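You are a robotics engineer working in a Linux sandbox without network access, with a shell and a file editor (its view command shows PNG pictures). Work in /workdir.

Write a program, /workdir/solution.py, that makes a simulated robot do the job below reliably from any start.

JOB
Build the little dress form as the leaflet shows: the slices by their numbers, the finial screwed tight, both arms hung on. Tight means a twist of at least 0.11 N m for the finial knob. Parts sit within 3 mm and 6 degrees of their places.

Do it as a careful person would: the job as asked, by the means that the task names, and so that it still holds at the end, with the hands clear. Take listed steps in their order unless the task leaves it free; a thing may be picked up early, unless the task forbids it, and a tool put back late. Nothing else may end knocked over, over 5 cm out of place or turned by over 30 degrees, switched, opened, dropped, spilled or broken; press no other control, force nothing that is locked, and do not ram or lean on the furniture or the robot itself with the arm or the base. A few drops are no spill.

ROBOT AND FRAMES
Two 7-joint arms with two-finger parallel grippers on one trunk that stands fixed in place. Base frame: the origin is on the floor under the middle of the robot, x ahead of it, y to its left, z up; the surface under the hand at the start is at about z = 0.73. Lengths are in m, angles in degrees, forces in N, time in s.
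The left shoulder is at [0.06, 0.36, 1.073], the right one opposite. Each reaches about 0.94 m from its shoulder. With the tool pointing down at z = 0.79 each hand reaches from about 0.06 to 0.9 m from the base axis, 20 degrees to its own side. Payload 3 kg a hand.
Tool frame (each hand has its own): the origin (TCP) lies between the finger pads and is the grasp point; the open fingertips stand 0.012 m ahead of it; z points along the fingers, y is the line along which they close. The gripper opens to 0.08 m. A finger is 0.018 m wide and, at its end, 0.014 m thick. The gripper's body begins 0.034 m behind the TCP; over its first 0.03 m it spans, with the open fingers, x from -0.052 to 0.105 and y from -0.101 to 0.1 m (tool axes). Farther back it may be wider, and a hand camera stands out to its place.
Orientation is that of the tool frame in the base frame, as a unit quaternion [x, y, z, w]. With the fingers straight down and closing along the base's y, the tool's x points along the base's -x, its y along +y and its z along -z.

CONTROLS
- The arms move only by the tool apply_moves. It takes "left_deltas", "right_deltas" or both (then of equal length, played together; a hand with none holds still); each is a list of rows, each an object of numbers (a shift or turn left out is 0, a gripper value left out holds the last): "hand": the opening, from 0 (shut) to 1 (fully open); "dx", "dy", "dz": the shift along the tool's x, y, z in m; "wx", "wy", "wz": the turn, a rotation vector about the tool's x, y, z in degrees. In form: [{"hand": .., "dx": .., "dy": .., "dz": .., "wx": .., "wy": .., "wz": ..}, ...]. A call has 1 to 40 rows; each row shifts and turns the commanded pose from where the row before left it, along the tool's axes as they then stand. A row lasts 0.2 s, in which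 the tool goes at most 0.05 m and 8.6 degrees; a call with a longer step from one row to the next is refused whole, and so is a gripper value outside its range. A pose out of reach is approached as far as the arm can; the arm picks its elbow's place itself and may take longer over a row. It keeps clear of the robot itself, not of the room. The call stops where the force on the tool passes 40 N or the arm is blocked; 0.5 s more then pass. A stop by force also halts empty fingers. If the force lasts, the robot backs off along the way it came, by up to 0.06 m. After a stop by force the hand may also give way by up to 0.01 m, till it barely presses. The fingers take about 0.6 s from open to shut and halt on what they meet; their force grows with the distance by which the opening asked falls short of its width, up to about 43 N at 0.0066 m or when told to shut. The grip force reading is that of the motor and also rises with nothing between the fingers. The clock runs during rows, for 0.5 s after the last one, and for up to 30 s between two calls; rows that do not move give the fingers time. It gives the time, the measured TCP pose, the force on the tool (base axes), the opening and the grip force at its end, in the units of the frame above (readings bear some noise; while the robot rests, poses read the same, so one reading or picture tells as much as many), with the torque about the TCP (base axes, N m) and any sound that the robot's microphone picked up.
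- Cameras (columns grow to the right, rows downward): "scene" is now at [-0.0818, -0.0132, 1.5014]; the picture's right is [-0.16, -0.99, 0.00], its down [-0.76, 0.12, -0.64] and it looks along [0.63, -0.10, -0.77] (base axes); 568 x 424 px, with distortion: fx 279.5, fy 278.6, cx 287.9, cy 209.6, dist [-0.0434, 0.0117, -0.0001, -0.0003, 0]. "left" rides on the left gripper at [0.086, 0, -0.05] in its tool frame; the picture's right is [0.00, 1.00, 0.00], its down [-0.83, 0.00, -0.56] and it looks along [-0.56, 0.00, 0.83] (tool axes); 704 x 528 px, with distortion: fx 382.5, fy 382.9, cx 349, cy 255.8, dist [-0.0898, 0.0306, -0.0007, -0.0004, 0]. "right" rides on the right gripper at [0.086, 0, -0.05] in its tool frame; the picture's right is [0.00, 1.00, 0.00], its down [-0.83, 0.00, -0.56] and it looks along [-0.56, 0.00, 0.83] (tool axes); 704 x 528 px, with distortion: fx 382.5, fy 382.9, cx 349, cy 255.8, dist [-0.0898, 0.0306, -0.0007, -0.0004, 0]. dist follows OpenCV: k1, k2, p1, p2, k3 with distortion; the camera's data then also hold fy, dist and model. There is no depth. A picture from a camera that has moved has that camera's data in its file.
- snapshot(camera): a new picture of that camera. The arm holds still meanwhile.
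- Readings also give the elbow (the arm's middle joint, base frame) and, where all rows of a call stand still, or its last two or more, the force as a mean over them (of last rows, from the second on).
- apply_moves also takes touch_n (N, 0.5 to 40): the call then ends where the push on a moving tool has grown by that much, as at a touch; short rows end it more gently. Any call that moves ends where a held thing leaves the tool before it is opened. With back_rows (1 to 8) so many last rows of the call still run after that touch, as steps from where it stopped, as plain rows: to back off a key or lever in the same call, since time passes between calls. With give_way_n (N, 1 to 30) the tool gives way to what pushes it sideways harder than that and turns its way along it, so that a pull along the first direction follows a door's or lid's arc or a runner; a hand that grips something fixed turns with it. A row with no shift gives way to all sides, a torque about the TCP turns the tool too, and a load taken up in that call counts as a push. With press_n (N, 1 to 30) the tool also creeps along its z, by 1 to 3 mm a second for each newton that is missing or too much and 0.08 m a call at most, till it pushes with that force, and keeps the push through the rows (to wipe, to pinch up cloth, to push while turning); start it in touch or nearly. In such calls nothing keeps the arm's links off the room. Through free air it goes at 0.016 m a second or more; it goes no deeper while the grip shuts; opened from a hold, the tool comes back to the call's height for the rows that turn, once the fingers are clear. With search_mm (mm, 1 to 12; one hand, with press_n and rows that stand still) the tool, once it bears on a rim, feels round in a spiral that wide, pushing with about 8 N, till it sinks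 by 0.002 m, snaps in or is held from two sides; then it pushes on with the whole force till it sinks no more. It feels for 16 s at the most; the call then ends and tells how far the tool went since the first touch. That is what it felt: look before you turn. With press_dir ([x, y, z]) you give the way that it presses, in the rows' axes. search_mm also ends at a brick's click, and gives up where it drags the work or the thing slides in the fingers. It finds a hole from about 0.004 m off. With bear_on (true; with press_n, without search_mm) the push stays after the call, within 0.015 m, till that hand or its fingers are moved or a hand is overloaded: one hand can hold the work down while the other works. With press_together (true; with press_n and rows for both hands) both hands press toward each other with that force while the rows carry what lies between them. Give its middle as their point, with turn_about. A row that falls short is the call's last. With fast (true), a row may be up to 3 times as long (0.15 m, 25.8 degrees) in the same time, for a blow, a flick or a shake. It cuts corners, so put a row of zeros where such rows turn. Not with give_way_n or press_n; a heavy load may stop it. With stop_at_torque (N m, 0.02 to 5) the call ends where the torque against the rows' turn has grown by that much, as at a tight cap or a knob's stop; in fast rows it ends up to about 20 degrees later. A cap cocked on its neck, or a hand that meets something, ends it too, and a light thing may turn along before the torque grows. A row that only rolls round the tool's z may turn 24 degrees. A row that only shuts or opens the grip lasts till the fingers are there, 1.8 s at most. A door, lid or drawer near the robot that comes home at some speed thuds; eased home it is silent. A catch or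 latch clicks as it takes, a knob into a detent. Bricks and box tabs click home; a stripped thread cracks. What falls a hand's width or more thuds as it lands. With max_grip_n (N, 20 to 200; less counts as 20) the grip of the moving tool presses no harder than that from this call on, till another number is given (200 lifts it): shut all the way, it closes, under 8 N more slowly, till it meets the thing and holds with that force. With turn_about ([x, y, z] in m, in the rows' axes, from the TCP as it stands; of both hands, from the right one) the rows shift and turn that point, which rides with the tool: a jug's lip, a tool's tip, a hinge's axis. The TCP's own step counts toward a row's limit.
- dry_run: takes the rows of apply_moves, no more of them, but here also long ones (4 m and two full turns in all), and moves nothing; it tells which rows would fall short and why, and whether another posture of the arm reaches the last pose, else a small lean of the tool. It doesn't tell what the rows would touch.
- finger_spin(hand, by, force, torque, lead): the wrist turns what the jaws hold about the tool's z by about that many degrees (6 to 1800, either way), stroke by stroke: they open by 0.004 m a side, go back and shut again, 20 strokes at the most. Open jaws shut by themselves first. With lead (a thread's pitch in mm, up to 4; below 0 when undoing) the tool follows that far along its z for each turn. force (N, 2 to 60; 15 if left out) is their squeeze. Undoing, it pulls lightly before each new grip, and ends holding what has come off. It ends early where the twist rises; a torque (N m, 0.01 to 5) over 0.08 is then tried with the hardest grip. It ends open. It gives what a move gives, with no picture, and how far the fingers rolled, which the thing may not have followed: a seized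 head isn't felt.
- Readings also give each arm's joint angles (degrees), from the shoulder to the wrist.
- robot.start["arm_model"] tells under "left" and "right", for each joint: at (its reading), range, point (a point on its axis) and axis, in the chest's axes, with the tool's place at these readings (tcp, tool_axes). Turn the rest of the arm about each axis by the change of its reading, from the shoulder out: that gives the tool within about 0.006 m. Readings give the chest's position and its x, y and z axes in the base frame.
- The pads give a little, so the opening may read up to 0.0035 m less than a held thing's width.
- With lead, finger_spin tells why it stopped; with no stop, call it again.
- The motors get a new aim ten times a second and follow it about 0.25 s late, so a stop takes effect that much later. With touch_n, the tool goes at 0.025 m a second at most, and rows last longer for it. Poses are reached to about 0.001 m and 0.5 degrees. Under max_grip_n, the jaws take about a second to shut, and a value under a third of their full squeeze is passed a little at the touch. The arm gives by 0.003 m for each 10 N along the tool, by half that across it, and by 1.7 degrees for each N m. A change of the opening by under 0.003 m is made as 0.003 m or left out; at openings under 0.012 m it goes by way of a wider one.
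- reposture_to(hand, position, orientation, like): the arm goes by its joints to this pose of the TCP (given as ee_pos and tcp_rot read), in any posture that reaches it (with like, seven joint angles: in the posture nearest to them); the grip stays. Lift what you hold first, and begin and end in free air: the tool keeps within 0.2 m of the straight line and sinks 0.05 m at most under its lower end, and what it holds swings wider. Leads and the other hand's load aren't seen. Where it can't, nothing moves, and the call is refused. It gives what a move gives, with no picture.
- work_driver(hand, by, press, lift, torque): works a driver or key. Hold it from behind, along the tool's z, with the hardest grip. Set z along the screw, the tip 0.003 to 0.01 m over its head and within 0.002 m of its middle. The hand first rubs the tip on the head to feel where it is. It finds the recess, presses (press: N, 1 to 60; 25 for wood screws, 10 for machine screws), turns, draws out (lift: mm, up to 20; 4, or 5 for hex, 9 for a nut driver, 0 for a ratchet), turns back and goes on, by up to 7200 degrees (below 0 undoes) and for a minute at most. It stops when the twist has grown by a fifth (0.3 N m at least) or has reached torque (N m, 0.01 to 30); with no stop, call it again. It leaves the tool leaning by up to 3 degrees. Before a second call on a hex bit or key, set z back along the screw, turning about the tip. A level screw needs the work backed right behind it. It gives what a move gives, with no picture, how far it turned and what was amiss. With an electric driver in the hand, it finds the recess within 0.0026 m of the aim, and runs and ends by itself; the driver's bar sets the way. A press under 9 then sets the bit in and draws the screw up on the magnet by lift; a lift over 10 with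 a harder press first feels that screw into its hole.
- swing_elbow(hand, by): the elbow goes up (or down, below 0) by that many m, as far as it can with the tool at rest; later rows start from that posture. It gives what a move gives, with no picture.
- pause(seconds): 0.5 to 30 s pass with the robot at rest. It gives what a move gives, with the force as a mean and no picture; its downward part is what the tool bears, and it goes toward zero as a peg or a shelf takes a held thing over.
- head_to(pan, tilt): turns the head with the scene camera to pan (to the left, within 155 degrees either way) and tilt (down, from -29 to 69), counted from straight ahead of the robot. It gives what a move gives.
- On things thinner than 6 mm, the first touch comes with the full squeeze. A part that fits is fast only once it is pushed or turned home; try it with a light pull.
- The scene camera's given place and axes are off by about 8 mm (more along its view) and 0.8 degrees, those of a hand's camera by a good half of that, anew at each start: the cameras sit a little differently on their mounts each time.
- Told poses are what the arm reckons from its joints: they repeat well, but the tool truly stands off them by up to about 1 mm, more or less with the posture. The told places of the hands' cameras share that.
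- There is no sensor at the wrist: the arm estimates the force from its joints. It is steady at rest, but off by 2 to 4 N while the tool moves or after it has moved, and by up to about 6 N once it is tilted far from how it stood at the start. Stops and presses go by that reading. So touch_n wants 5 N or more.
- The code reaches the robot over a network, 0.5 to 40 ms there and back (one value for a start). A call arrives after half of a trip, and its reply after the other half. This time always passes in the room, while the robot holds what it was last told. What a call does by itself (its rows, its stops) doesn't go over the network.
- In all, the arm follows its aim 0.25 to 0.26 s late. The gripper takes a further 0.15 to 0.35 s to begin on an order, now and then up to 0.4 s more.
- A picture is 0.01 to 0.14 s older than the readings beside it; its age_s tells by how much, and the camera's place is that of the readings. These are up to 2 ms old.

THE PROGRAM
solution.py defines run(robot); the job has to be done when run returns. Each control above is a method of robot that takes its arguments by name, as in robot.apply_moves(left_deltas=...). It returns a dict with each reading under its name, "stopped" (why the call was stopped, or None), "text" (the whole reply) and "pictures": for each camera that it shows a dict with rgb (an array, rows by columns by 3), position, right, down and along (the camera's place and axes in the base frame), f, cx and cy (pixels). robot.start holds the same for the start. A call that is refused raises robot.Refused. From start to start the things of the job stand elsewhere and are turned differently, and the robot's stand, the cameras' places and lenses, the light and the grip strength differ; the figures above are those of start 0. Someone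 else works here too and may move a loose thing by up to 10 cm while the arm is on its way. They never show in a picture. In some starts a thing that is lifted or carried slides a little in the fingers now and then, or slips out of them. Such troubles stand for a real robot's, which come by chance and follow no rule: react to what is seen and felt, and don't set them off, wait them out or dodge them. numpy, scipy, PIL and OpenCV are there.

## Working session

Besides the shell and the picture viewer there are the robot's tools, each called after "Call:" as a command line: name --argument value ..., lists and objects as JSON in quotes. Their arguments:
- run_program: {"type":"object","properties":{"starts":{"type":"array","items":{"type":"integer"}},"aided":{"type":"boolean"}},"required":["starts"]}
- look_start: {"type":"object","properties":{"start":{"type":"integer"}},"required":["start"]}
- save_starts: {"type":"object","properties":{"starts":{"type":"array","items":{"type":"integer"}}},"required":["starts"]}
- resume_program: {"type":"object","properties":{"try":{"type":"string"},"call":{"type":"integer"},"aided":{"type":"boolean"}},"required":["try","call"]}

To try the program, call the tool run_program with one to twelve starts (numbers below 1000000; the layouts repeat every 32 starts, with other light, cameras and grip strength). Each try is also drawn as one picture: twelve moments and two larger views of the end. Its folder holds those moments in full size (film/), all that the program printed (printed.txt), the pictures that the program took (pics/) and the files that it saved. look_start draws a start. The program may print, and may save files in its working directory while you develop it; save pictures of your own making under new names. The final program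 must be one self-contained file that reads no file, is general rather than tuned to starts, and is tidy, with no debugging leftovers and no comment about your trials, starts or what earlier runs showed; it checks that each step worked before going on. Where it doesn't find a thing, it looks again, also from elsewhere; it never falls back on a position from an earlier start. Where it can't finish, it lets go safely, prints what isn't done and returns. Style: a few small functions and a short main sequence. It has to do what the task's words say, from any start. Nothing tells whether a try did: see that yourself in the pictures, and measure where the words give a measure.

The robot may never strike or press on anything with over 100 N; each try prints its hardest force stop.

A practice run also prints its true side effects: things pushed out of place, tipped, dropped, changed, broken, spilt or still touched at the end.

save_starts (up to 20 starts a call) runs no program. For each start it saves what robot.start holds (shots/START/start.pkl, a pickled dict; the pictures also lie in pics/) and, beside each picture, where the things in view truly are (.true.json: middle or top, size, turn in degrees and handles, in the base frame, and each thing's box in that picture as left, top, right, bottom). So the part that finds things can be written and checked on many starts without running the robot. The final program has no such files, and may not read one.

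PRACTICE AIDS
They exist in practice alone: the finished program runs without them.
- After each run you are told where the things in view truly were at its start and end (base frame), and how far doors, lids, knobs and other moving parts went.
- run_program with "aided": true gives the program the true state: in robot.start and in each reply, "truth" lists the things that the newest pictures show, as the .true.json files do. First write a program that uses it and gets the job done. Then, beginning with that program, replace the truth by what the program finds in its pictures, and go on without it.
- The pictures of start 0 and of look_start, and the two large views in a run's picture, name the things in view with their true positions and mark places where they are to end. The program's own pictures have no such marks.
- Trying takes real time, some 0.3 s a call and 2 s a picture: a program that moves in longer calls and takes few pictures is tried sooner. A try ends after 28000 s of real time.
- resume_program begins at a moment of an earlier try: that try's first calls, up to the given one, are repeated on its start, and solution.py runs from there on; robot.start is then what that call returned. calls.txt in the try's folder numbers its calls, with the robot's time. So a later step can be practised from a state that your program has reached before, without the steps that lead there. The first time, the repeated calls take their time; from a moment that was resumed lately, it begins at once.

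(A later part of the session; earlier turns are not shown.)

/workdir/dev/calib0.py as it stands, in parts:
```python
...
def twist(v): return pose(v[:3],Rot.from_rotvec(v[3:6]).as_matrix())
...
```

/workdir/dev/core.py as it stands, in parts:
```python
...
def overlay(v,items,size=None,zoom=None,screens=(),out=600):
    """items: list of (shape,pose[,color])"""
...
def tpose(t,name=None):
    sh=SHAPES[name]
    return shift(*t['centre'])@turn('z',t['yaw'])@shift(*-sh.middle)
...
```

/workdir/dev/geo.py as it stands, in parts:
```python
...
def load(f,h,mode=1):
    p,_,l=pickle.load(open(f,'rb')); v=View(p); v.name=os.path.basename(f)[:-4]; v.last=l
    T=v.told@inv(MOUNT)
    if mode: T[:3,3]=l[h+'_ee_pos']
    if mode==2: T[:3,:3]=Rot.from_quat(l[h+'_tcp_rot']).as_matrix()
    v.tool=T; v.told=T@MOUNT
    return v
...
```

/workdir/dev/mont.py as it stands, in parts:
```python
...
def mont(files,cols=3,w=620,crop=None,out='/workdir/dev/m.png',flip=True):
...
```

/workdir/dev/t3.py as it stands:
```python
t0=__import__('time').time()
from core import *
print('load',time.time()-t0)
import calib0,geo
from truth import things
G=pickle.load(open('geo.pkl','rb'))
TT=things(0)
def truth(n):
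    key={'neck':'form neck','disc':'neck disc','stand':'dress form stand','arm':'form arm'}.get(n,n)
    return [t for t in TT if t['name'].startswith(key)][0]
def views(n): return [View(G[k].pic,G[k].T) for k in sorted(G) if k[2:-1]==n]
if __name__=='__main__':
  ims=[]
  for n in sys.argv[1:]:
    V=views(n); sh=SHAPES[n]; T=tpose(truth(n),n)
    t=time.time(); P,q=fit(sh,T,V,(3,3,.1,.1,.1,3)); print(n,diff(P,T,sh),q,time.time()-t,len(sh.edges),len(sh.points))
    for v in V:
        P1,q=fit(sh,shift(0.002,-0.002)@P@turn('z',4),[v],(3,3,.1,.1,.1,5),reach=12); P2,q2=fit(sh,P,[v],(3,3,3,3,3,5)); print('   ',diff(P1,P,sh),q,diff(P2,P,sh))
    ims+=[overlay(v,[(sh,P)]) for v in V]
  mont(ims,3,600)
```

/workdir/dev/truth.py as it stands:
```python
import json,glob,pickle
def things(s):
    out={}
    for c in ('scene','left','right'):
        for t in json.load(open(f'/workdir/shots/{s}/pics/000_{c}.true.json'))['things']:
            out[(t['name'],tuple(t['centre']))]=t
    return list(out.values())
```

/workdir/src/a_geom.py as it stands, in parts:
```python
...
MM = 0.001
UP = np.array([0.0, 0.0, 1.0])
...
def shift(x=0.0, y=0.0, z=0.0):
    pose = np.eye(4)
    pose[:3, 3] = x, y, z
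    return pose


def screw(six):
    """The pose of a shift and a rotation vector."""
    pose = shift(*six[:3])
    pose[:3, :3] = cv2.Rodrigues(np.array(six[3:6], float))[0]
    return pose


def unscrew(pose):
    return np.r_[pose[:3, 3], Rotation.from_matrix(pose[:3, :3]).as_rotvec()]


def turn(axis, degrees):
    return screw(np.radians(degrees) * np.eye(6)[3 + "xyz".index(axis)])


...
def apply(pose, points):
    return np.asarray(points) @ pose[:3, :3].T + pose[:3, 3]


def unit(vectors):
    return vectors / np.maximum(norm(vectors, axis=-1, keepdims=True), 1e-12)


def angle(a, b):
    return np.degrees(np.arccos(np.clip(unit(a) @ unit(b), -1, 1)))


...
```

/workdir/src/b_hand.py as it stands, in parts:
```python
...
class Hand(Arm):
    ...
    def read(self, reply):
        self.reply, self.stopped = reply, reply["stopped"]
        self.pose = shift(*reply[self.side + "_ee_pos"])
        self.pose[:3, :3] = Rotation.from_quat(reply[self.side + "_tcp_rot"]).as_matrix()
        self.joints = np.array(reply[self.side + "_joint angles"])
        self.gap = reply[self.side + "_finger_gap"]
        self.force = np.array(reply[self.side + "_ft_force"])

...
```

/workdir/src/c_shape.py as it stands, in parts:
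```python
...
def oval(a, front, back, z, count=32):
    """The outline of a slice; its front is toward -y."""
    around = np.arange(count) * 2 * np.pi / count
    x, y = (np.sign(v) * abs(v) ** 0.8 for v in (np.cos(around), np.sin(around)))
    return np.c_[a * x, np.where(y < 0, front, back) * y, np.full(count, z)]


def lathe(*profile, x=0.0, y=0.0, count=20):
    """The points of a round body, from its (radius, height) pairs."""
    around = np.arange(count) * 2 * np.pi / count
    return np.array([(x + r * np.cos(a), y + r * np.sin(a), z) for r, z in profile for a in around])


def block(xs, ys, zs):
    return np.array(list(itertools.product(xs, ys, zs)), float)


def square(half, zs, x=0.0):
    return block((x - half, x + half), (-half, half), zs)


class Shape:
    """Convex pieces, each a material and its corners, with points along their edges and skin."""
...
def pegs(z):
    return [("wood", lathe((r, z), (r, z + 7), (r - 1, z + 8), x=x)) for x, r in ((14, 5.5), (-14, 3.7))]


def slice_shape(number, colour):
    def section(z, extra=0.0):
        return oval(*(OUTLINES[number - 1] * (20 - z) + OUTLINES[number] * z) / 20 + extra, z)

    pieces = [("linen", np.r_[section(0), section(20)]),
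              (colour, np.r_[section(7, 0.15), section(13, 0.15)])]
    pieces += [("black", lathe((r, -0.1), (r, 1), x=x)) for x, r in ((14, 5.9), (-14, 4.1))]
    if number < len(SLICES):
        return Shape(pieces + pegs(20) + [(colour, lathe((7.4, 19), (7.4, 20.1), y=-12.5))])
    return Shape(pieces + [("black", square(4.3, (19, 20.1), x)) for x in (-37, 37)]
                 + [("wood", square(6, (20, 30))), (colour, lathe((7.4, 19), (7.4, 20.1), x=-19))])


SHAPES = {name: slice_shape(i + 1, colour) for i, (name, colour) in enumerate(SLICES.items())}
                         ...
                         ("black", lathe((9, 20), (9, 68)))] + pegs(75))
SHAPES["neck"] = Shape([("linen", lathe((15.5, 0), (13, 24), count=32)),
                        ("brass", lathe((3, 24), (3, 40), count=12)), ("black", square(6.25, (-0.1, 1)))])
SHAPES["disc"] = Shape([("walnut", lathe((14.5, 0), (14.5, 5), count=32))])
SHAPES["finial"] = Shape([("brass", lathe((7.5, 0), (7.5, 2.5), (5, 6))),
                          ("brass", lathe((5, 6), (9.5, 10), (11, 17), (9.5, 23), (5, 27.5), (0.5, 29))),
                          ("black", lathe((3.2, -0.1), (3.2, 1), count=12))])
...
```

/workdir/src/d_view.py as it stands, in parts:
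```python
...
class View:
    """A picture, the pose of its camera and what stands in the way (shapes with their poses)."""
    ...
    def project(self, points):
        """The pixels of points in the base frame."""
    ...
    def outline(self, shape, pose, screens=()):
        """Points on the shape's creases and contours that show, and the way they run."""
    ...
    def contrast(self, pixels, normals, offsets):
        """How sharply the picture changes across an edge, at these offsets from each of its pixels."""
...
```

View /workdir/dev/m.png

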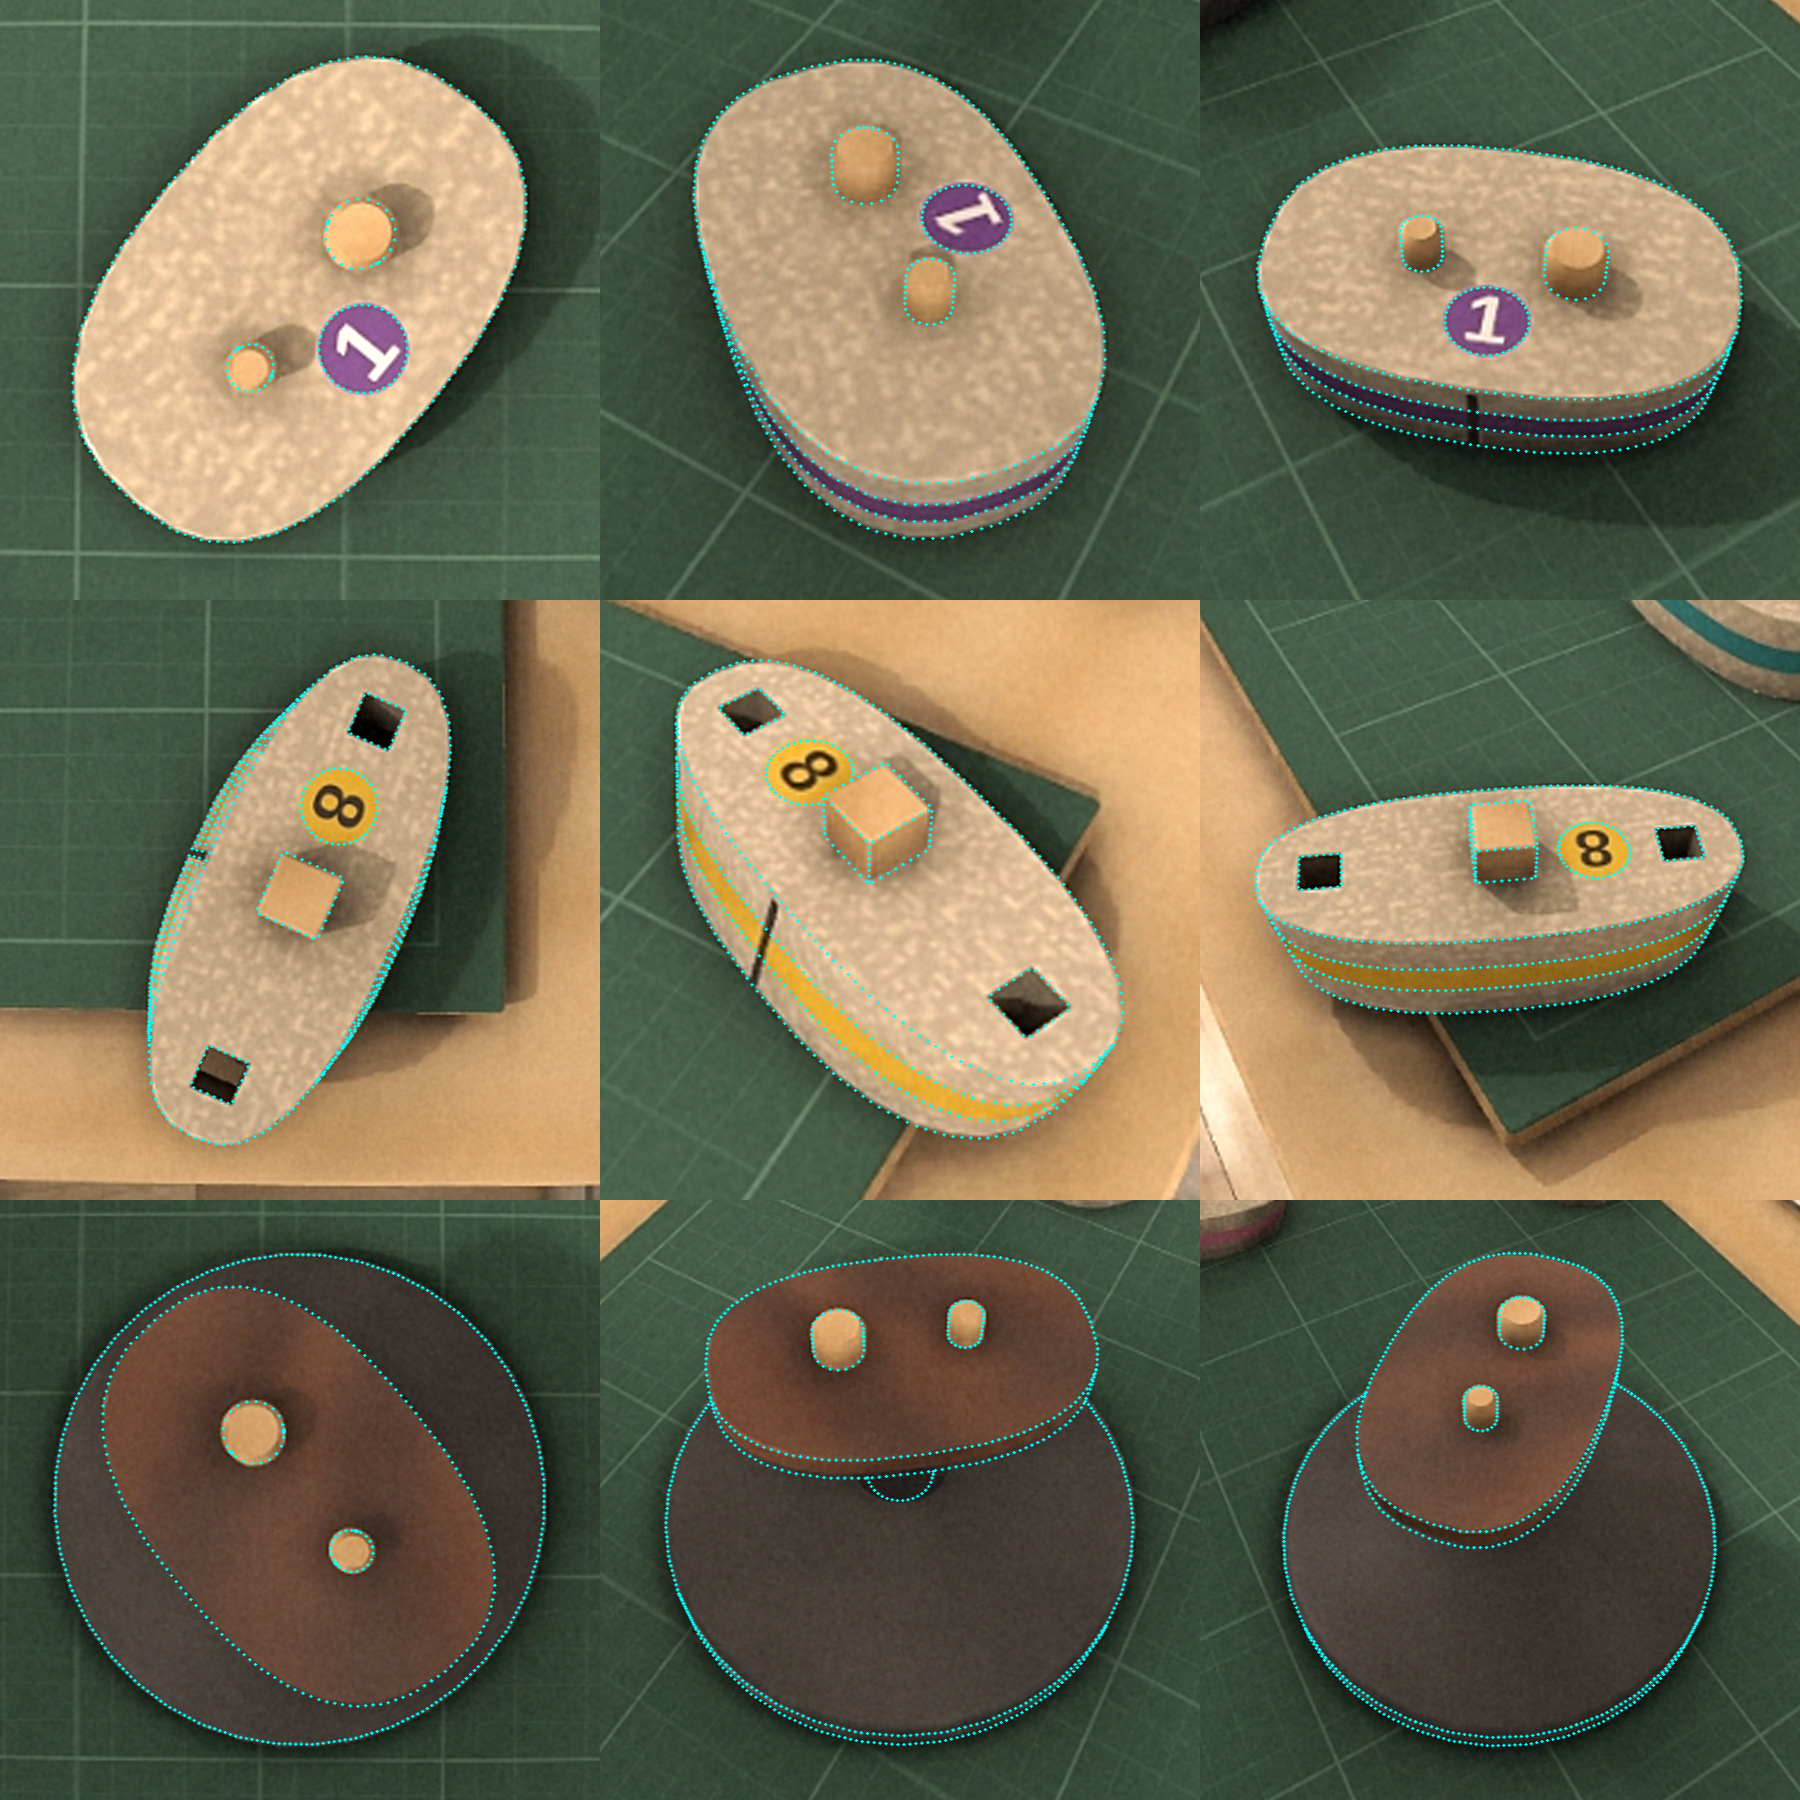

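```bash
cd /workdir/dev; cat > refine.py <<'E'
from t3 import *
from scipy.spatial import cKDTree
def model2d(v,sh,P,screens=()):
    p,w=v.outline(sh,P,screens); p=apply(P,p); u=v.project(p); t=unit(v.project(p+1e-5*w@P[:3,:3].T)-u); return u,t[:,::-1]*(1,-1)
def refine(make,x0,cases,spread=(3,3,.1,.1,.1,3),reach=(6,4,3,3),sig=3):
    """cases: list of [key, views, pose, screens]"""
    names=list(x0); x=np.array([x0[k] for k in names],float); x00=x.copy()
    sp=np.r_[np.array(spread[:3])*MM,np.radians(spread[3:])]
    for R in reach:
        D=[]
        for c in cases:
            sh=make(c[0],**dict(zip(names,x))); c[2]=fit(sh,c[2],c[1],spread,reach=R,screens=c[3])[0]; d=[]
            for v in c[1]:
                u,n=model2d(v,sh,c[2],c[3]); o=np.arange(-R-2,R+2.1,.5); g=v.contrast(u,n,o); i=(g*np.exp(-.5*(o/R*1.5)**2)).argmax(1).clip(1,len(o)-2); k=np.arange(len(i))
                for _ in range(3): i=(i+(g[k,i+1]>g[k,i])-(g[k,i-1]>g[k,i])).clip(1,len(o)-2)
                a,b,cc=g[k,i-1],g[k,i],g[k,i+1]; s=o[i]+.5*np.clip(.5*(a-cc)/np.minimum(a-2*b+cc,-1e-9),-1,1); ok=b>0.04
                d.append(((u+s[:,None]*n)[ok],n[ok]))
            D.append(d)
        def res(x,shs,poses):
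            r=[]
            for c,d,sh,P in zip(cases,D,shs,poses):
                rr=[]
                for v,(q,qn) in zip(c[1],d):
                    u,n=model2d(v,sh,P,c[3]); j=cKDTree(u).query(q)[1]; rr.append(((q-u[j])*n[j]).sum(1)*np.sign((n[j]*qn).sum(1)))
                r.append(np.concatenate(rr))
            return r
        mk=lambda x:[make(c[0],**dict(zip(names,x))) for c in cases]
        shs=mk(x); Ps=[c[2] for c in cases]; r0=res(x,shs,Ps); r=np.concatenate(r0); J=[]
        for i in range(len(x)):
            e=x+0.1*np.eye(len(x))[i]; J.append(np.clip(np.concatenate(res(e,mk(e),Ps))-r,-.6,.6)/0.1)
        for ci in range(len(cases)):
            for a in range(6):
                h=1e-4 if a<3 else 2e-3; m=apply(Ps[ci],shs[ci].middle); Q=list(Ps); Q[ci]=shift(*m)@screw(np.eye(6)[a]*h)@shift(*-m)@Ps[ci]
                J.append(np.clip(np.concatenate(res(x,shs,Q))-r,-.6,.6)/h*sp[a]/sig)
        J=np.array(J).T; pr=np.r_[x-x00,np.zeros(6*len(cases))]
        s=least_squares(lambda s:np.r_[r+J@s,(s+pr)/sig*2],np.zeros(J.shape[1]),loss='cauchy',f_scale=R/6).x
        x=x+s[:len(x)]
        for ci,c in enumerate(cases):
            m=apply(c[2],shs[ci].middle); c[2]=shift(*m)@screw(s[len(x)+6*ci:][:6]*sp/sig)@shift(*-m)@c[2]
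        print('rms %.2f'%(np.median(abs(r))*1.5),{k:round(float(v),2) for k,v in zip(names,x)},flush=True)
    return dict(zip(names,x))
def show(make,p,cases,cols=3): mont([overlay(v,[(make(c[0],**p),c[2])],screens=c[3]) for c in cases for v in c[1]][:9],cols,600)
E
cat > t4.py <<'E'
from refine import *
def mk(k,top,bot,s0,s1,se,rb,rs,ch,ph,lr,ly,th):
    def sec(z,e=0): return oval(*(OUTLINES[k-1]*(20-z)+OUTLINES[k]*z)/20+e,z)
    return Shape([("linen",np.r_[sec(0,bot),sec(th,top)]),("c",np.r_[sec(s0,.15+max(se,0)),sec(s1,.15+max(se,0))]),("c",lathe((lr,19),(lr,th+.1),y=ly))]+[("wood", lathe((r, th), (r, ph-ch), (r - ch, ph), x=x)) for x, r in ((14, rb), (-14, rs))])
C=[[i+1,views(n),tpose(truth(n),n),()] for i,n in enumerate(SLICES) if n in('hem','belly','rib','waist')]
p=refine(mk,dict(top=0,bot=0,s0=7,s1=13,se=0.01,rb=5.5,rs=3.7,ch=1,ph=28,lr=7.4,ly=-12.5,th=20),C,reach=(3,3))
def mk(k,r0,r1,h,rs,hs): return Shape([("linen", lathe((r0, 0), (r1, h), count=32)),("brass", lathe((rs, h), (rs, hs), count=12))],1)
C=[[0,views('neck'),tpose(truth('neck'),'neck'),()]]; p=refine(mk,dict(r0=15.5,r1=13,h=24,rs=3,hs=40),C); I=[overlay(v,[(mk(0,**p),C[0][2])]) for v in C[0][1]]
def mk(k,r0,r1,z0,z1): return Shape([("w", lathe((r0, z0), (r1, z1), count=32))],1)
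C=[[0,views('disc'),tpose(truth('disc'),'disc'),()]]; p=refine(mk,dict(r0=14.5,r1=14.5,z0=0,z1=5),C); I+=[overlay(v,[(mk(0,**p),C[0][2])]) for v in C[0][1]]; print(C[0][2][:3,3]*1e3)
def mk(k,r0,z1,r1,z2,r2,z3,r3,z4,r4,z5,r5,z6,r6): return Shape([("brass", lathe((r0, 0), (r1, z1), (r2, z2))),("brass", lathe((r2, z2), (r3, z3), (r4, z4), (r5, z5), (r6, z6), (0.5, 29)))],1)
V=views('finial'); sh=SHAPES['finial']; best=[]
for yaw in range(0,360,20):
    T=shift(0.382,-0.011,0.741)@turn('z',yaw)@turn('y',78)@shift(z=-0.017); best.append((fit(sh,T,V,(3,3,1,5,5,10),reach=10),yaw))
(P,q),yaw=max(best,key=lambda b:b[0][1]); print(yaw,q,[round(b[0][1],2) for b in best])
C=[[0,V,P,()]]; p=refine(mk,dict(r0=7.5,z1=2.5,r1=7.5,z2=6,r2=5,z3=10,r3=9.5,z4=17,r4=11,z5=23,r5=9.5,z6=27.5,r6=5),C,spread=(3,3,3,5,5,5),reach=(6,6,4,3,3)); I+=[overlay(v,[(mk(0,**p),C[0][2])]) for v in V]
print(C[0][2].round(4).tolist(),angle(C[0][2][:3,2],UP))
mont(I,3,600)
E
python3 t4.py
```

```text
load 0.9862015247344971
rms 0.53 {'top': -0.07, 'bot': -0.01, 's0': 7.14, 's1': 12.64, 'se': 0.09, 'rb': 5.71, 'rs': 3.92, 'ch': 1.22, 'ph': 27.83, 'lr': 7.31, 'ly': -12.61, 'th': 19.93}
rms 0.30 {'top': -0.07, 'bot': -0.0, 's0': 7.14, 's1': 12.63, 'se': 0.11, 'rb': 5.71, 'rs': 3.92, 'ch': 1.22, 'ph': 27.82, 'lr': 7.31, 'ly': -12.59, 'th': 19.93}
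rms 0.43 {'r0': 15.55, 'r1': 12.55, 'h': 25.49, 'rs': 2.88, 'hs': 38.91}
rms 0.22 {'r0': 15.55, 'r1': 12.47, 'h': 25.59, 'rs': 2.93, 'hs': 38.76}
rms 0.19 {'r0': 15.54, 'r1': 12.44, 'h': 25.62, 'rs': 2.9, 'hs': 38.76}
rms 0.19 {'r0': 15.54, 'r1': 12.43, 'h': 25.63, 'rs': 2.9, 'hs': 38.76}
rms 0.71 {'r0': 14.4, 'r1': 14.37, 'z0': 1.23, 'z1': 5.29}
rms 0.54 {'r0': 14.24, 'r1': 14.3, 'z0': 1.09, 'z1': 5.45}
rms 0.48 {'r0': 14.26, 'r1': 14.31, 'z0': 1.17, 'z1': 5.46}
rms 0.48 {'r0': 14.28, 'r1': 14.3, 'z0': 1.16, 'z1': 5.46}
[ 460.06 -109.79  746.62]
100 0.9968553459119497 [np.float64(0.58), np.float64(0.61), np.float64(0.69), np.float64(0.78), np.float64(0.88), np.float64(1.0), np.float64(0.99), np.float64(0.83), np.float64(0.75), np.float64(0.68), np.float64(0.66), np.float64(0.69), np.float64(0.69), np.float64(0.71), np.float64(0.68), np.float64(0.75), np.float64(0.66), np.float64(0.64)]
rms 0.77 {'r0': 7.75, 'z1': 2.78, 'r1': 7.65, 'z2': 6.04, 'r2': 5.06, 'z3': 10.42, 'r3': 9.92, 'z4': 17.28, 'r4': 11.06, 'z5': 21.99, 'r5': 9.95, 'z6': 26.91, 'r6': 5.27}
rms 0.57 {'r0': 7.76, 'z1': 2.83, 'r1': 7.59, 'z2': 6.01, 'r2': 5.04, 'z3': 10.89, 'r3': 10.15, 'z4': 17.62, 'r4': 10.99, 'z5': 21.55, 'r5': 10.26, 'z6': 26.69, 'r6': 5.57}
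rms 0.54 {'r0': 7.74, 'z1': 2.85, 'r1': 7.58, 'z2': 6.04, 'r2': 5.06, 'z3': 11.2, 'r3': 10.35, 'z4': 18.27, 'r4': 10.89, 'z5': 21.42, 'r5': 10.34, 'z6': 26.54, 'r6': 5.74}
rms 0.51 {'r0': 7.77, 'z1': 2.93, 'r1': 7.5, 'z2': 6.04, 'r2': 5.09, 'z3': 11.21, 'r3': 10.38, 'z4': 18.96, 'r4': 10.89, 'z5': 21.36, 'r5': 10.33, 'z6': 26.4, 'r6': 5.87}
rms 0.49 {'r0': 7.79, 'z1': 3.04, 'r1': 7.43, 'z2': 6.01, 'r2': 5.08, 'z3': 11.21, 'r3': 10.43, 'z4': 19.71, 'r4': 10.87, 'z5': 21.56, 'r5': 10.13, 'z6': 26.42, 'r6': 5.84}
[[-0.0886, -0.956, -0.2796, 0.3865], [0.216, -0.2924, 0.9316, -0.0241], [-0.9724, 0.0221, 0.2324, 0.738], [0.0, 0.0, 0.0, 1.0]] 76.56285927449981
```

View /workdir/dev/m.png

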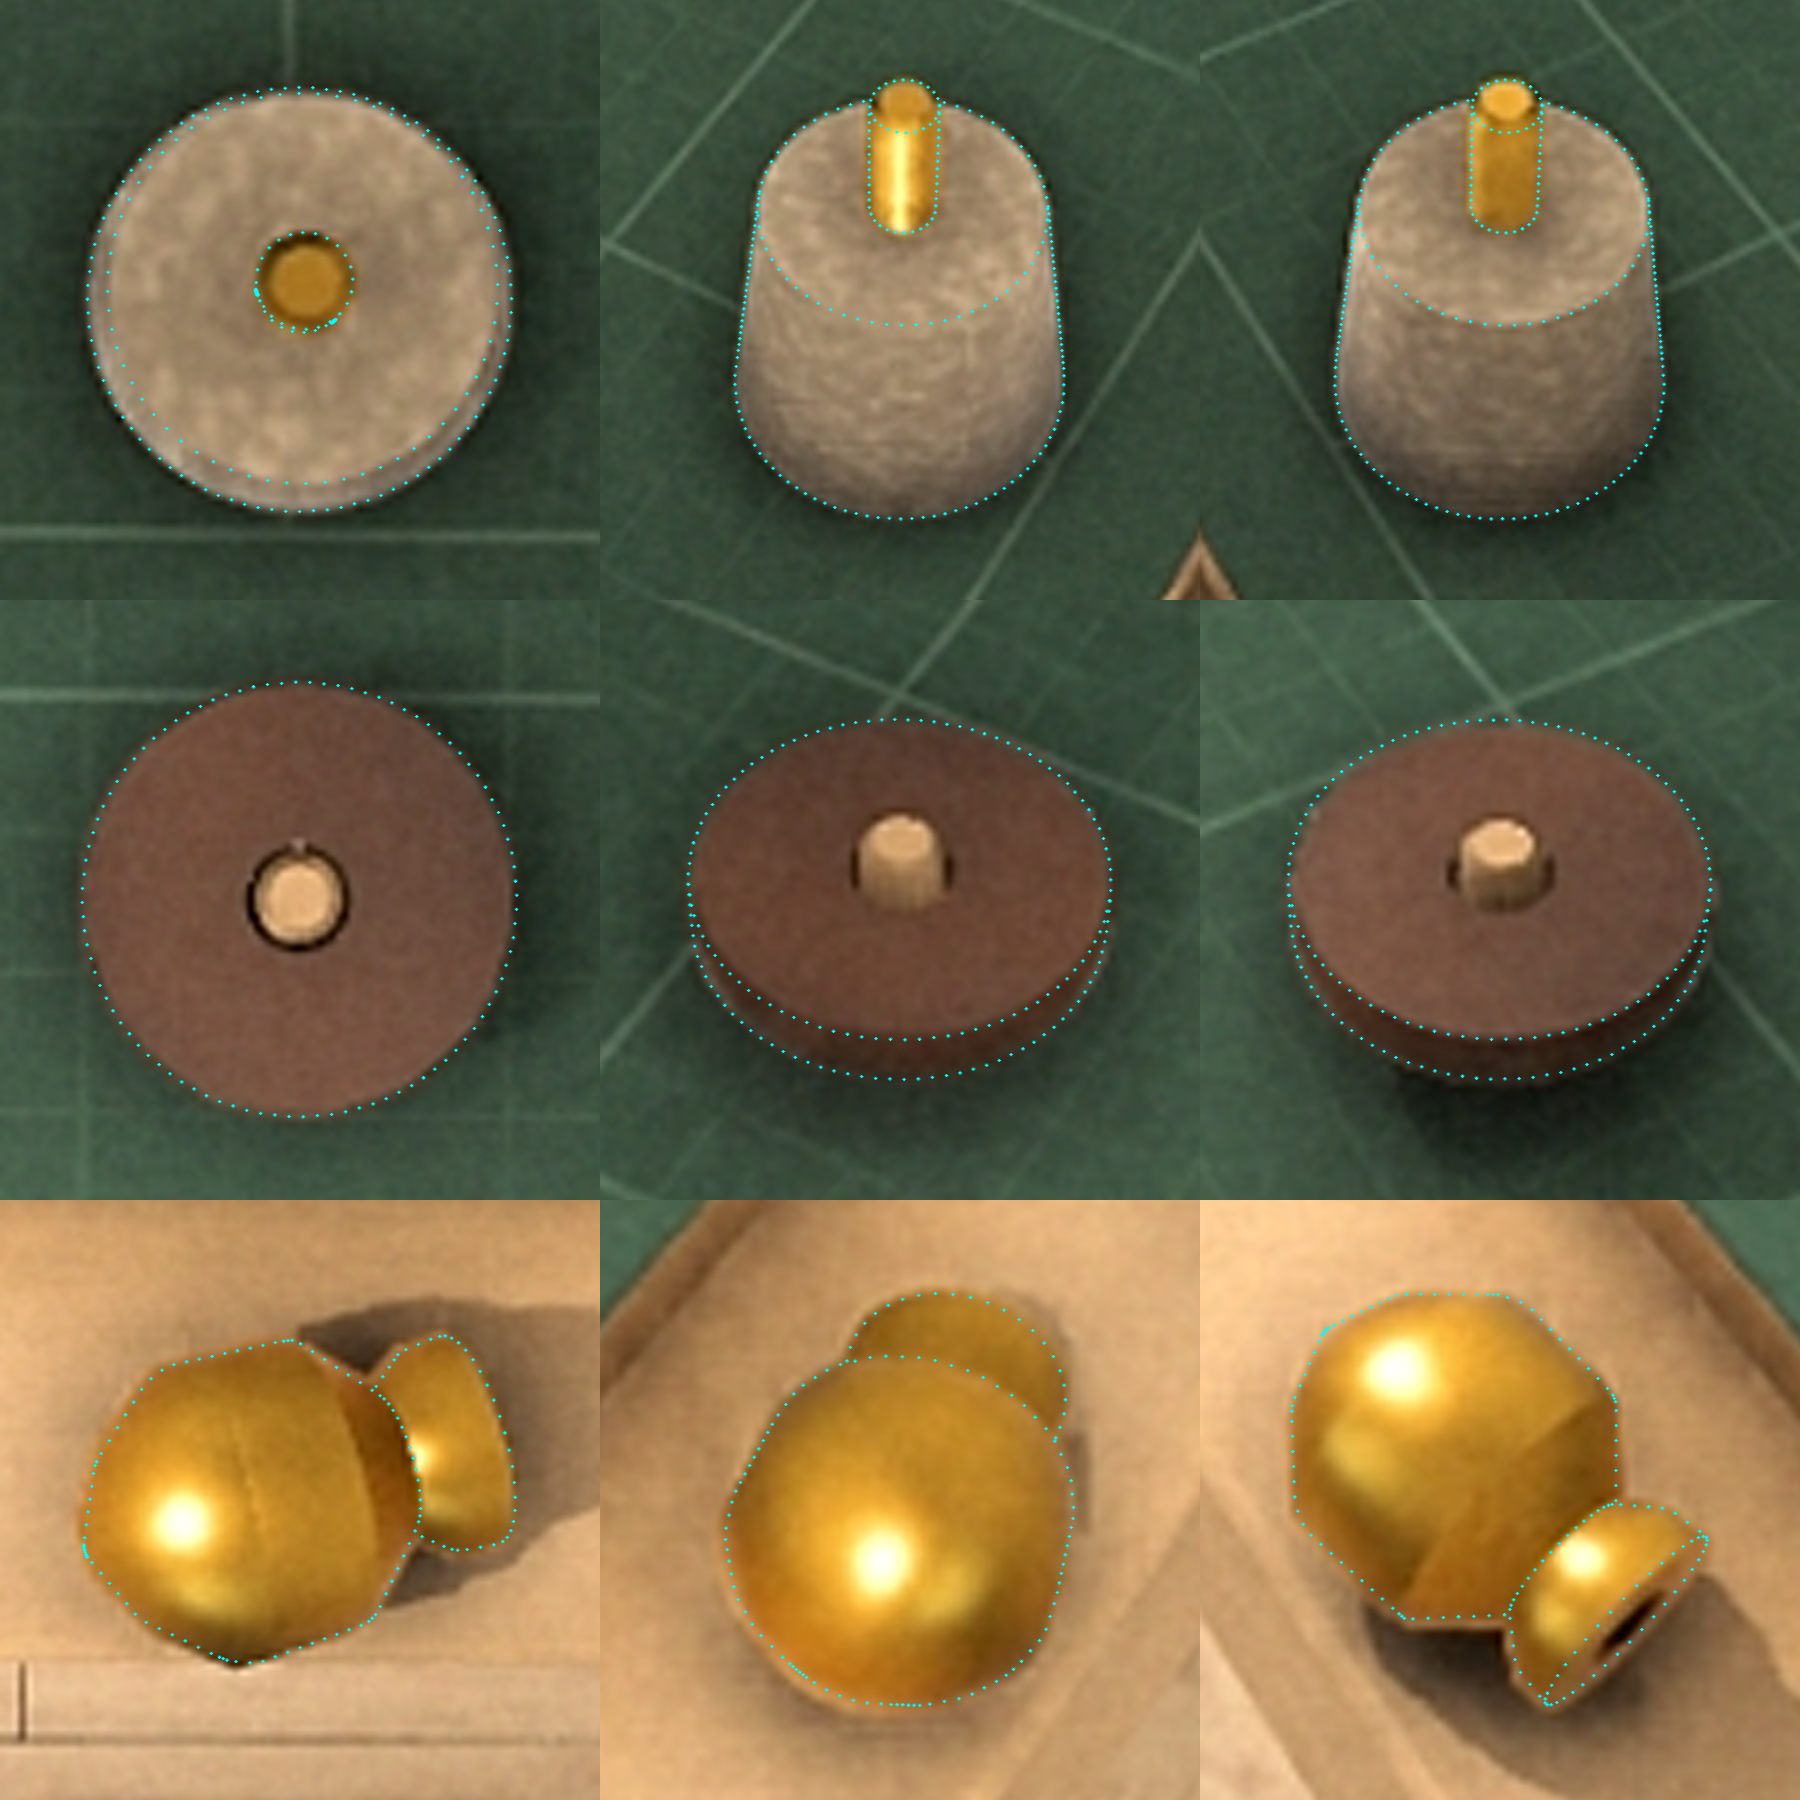

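```bash
cd /workdir; python3 - <<'E'
s=open('src/c_shape.py').read()
s=s.replace("(r, z + 7), (r - 1, z + 8), x=x)) for x, r in ((14, 5.5), (-14, 3.7))","(r, z + 6.7), (r - 1.2, z + 7.9), x=x)) for x, r in ((14, 5.65), (-14, 3.85))")
s=s.replace("section(7, 0.15), section(13, 0.15)","section(7.1, 0.2), section(12.7, 0.2)")
s=s.replace("lathe((15.5, 0), (13, 24), count=32)","lathe((15.5, 0), (12.45, 26), count=32)").replace("lathe((3, 24), (3, 40), count=12)","lathe((2.95, 26), (2.95, 38.5), (2.1, 39.8), count=12)")
s=s.replace("lathe((14.5, 0), (14.5, 5), count=32)","lathe((14.35, 0), (14.35, 4.6), count=32)")
s=s.replace("lathe((7.5, 0), (7.5, 2.5), (5, 6))","lathe((7.8, 0), (7.5, 3), (5, 6))").replace("(9.5, 10), (11, 17), (9.5, 23), (5, 27.5), (0.5, 29)","(10.5, 11.1), (11, 20), (5.9, 26.4), (0.3, 29)")
open('src/c_shape.py','w').write(s)
E
cd dev; cat > t5.py <<'E'
from refine import *
def ld(f,h):
    v=geo.load(f,h); return View(v.pic,v.told@calib0.twist(G[h])),v.last
def tcp(l,h):
    T=shift(*l[h+'_ee_pos']); T[:3,:3]=Rotation.from_quat(l[h+'_tcp_rot']).as_matrix(); return T
def fingers(gap):
    g=gap/2/MM
    return Shape([("black",c*(1,s,1)+(0,s*g,0)) for s in (1,-1) for c in (block((-9,9),(0,14),(-12,12)),np.r_[block((-9,9),(5,17),(-10,)),block((-14,14),(18,48),(-40,))])],3)
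if __name__=='__main__':
  I=[]
  for n in ('arm_pre','arm_grip','arm_own','arm_u1','arm_u2','arm_u3'):
    f='../runs/005_start0/%s.pkl'%n
    if not os.path.exists(f): continue
    v,l=ld(f,'left' if '_u' in n else 'right'); T=tcp(l,'right'); print(n,T[:3,3],l['right_finger_gap'])
    if n in('arm_pre','arm_grip'): A=shift(0.675,-0.428,0.834)@turn('z',90); Gr=inv(T)@A
    I.append(overlay(v,[(fingers(l['right_finger_gap']),T,(0,0,255)),(SHAPES['arm'],T@Gr)]))
  mont(I,3,600)
E
python3 t5.py
```

```text
load 1.1541202068328857
arm_pre [ 0.68 -0.42  0.92] 0.047
arm_grip [ 0.67 -0.41  0.84] 0.0168
arm_u1 [ 0.5  -0.06  1.1 ] 0.0166
arm_u2 [ 0.5  -0.06  1.1 ] 0.0166
arm_u3 [ 0.5  -0.06  1.1 ] 0.0166
```

View /workdir/dev/m.png

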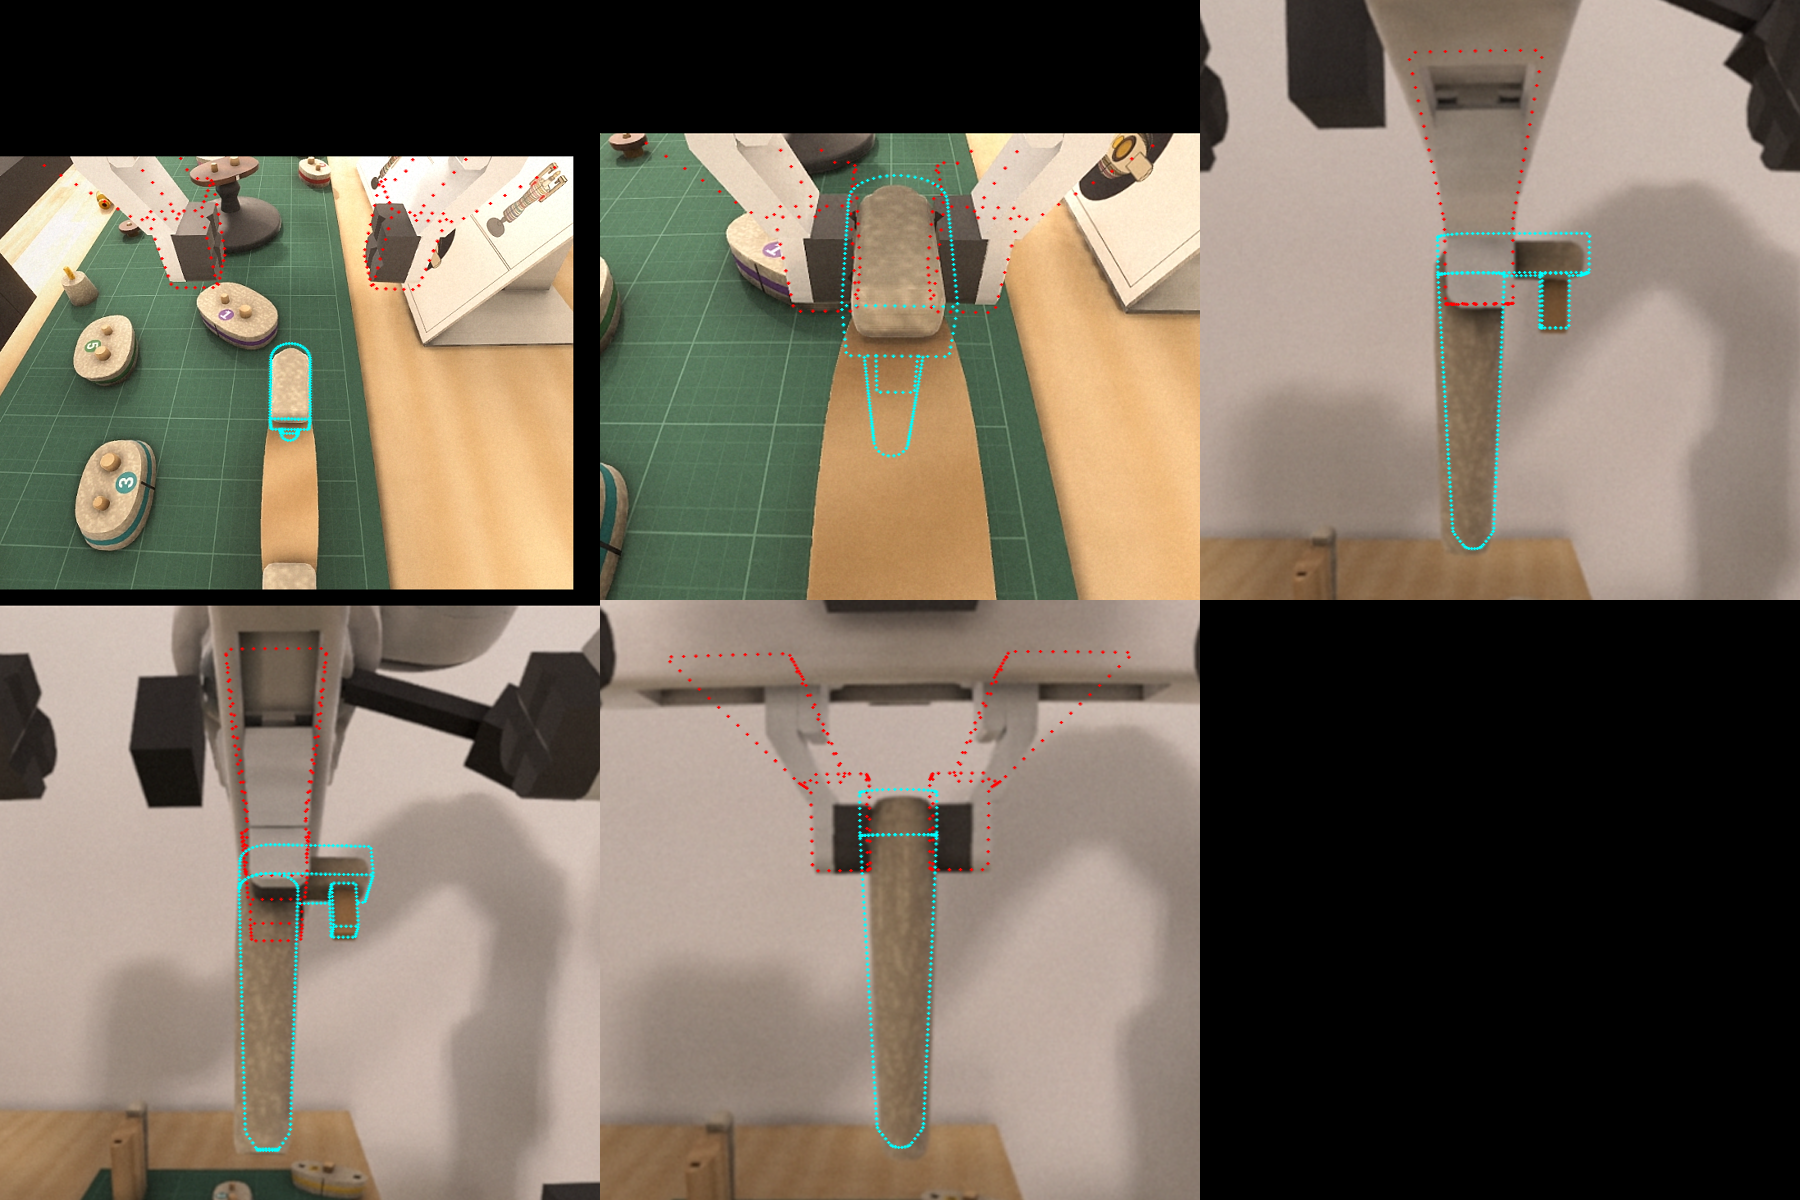

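```bash
cd /workdir/dev; cat > t6.py <<'E'
from t5 import *
def fingers(gap):
    g=gap/2/MM
    return Shape([("black",c*(1,s,1)+(0,s*g,0)) for s in (1,-1) for c in (block((-9,9),(0,14.5),(-6,12)),np.r_[block((-9,9),(8,14.5),(-6,)),block((-11,11),(13,28),(-25,-40))])],3)
RACK=Shape([("wood",np.r_[oval(50,12,12,0),oval(50,12,12,95)][:,[1,0,2]])],3)
def ball(r,x,y,z): return lathe(*[(r*np.cos(a),z+r*np.sin(a)) for a in np.radians([-75,-45,-15,15,45,75])],x=x,y=y,count=12)/np.array([1,1,1])
def mk(k,x0,w,t,rc,lx,r0,lx1,r1,zb,ph,pw,zt,x1):
    bar=np.concatenate([ball(rc,x,y,z) for x in (x0+rc,x1-rc) for y in (-w+rc,w-rc) for z in (rc,t-rc)])
    limb=np.r_[lathe((r0-3,zt),(r0-.8,zt-1.5),(r0,zt-4),x=lx),lathe((r1,zb+4),(r1-1,zb+1.5),(r1-3,zb),x=lx1)]
    return Shape([("linen",bar),("linen",limb),("wood",square(pw,(-ph,1)))])
V=views('arm'); R=[(RACK,shift(0.675,-0.465,0.739))]
C=[[0,V,shift(0.675,-0.502,0.834)@turn('z',-90),R],[0,V,shift(0.675,-0.428,0.834)@turn('z',90),R]]
v,l=ld('../runs/005_start0/arm_grip.pkl','right'); Gr=inv(tcp(l,'right'))@shift(0.675,-0.428,0.834)@turn('z',90)
for n in ('arm_u1','arm_u2','arm_u3'):
    v,l=ld('../runs/005_start0/%s.pkl'%n,'left'); T=tcp(l,'right'); C.append([0,[v],T@Gr,[(fingers(l['right_finger_gap']),T)]])
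p=refine(mk,dict(x0=-8,w=9,t=10,rc=3,lx=25,r0=9.5,lx1=26,r1=7.5,zb=-86,ph=16,pw=4,zt=10,x1=30),C,spread=(2,2,1,2,2,2),reach=(6,5,4,3))
for c in C[:2]: print(c[2][:3,3]*1e3,np.degrees(unscrew(inv(turn('z',90*np.sign(c[2][1,0])))@c[2])[3:]))
I=[overlay(v,[(mk(0,**p),c[2])]+[(s[0],s[1],(0,0,255)) for s in c[3] if s[0] is RACK or 0],screens=c[3]) for c in [C[0]]+C[2:] for v in c[1]]
mont(I,3,600)
E
python3 t6.py
```

```text
load 1.2073454856872559
rms 1.48 {'x0': -8.18, 'w': 9.75, 't': 10.76, 'rc': 4.1, 'lx': 25.1, 'r0': 10.91, 'lx1': 25.3, 'r1': 8.16, 'zb': -87.07, 'ph': 15.79, 'pw': 4.0, 'zt': 8.3, 'x1': 29.93}
rms 0.49 {'x0': -8.19, 'w': 9.78, 't': 10.86, 'rc': 4.15, 'lx': 25.36, 'r0': 10.97, 'lx1': 25.22, 'r1': 8.49, 'zb': -86.54, 'ph': 15.94, 'pw': 4.03, 'zt': 7.96, 'x1': 30.22}
rms 0.47 {'x0': -8.25, 'w': 9.82, 't': 10.98, 'rc': 4.39, 'lx': 25.45, 'r0': 10.95, 'lx1': 25.41, 'r1': 8.53, 'zb': -86.68, 'ph': 16.01, 'pw': 4.03, 'zt': 7.27, 'x1': 31.06}
rms 0.41 {'x0': -8.25, 'w': 9.83, 't': 11.08, 'rc': 4.49, 'lx': 25.53, 'r0': 10.98, 'lx1': 25.34, 'r1': 8.5, 'zb': -86.69, 'ph': 15.96, 'pw': 4.04, 'zt': 6.85, 'x1': 31.51}
[ 675.64 -502.05  834.26] [ 0.83  1.54 -0.32]
[ 675.53 -427.66  834.19] [-0.08  1.82  0.15]
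```

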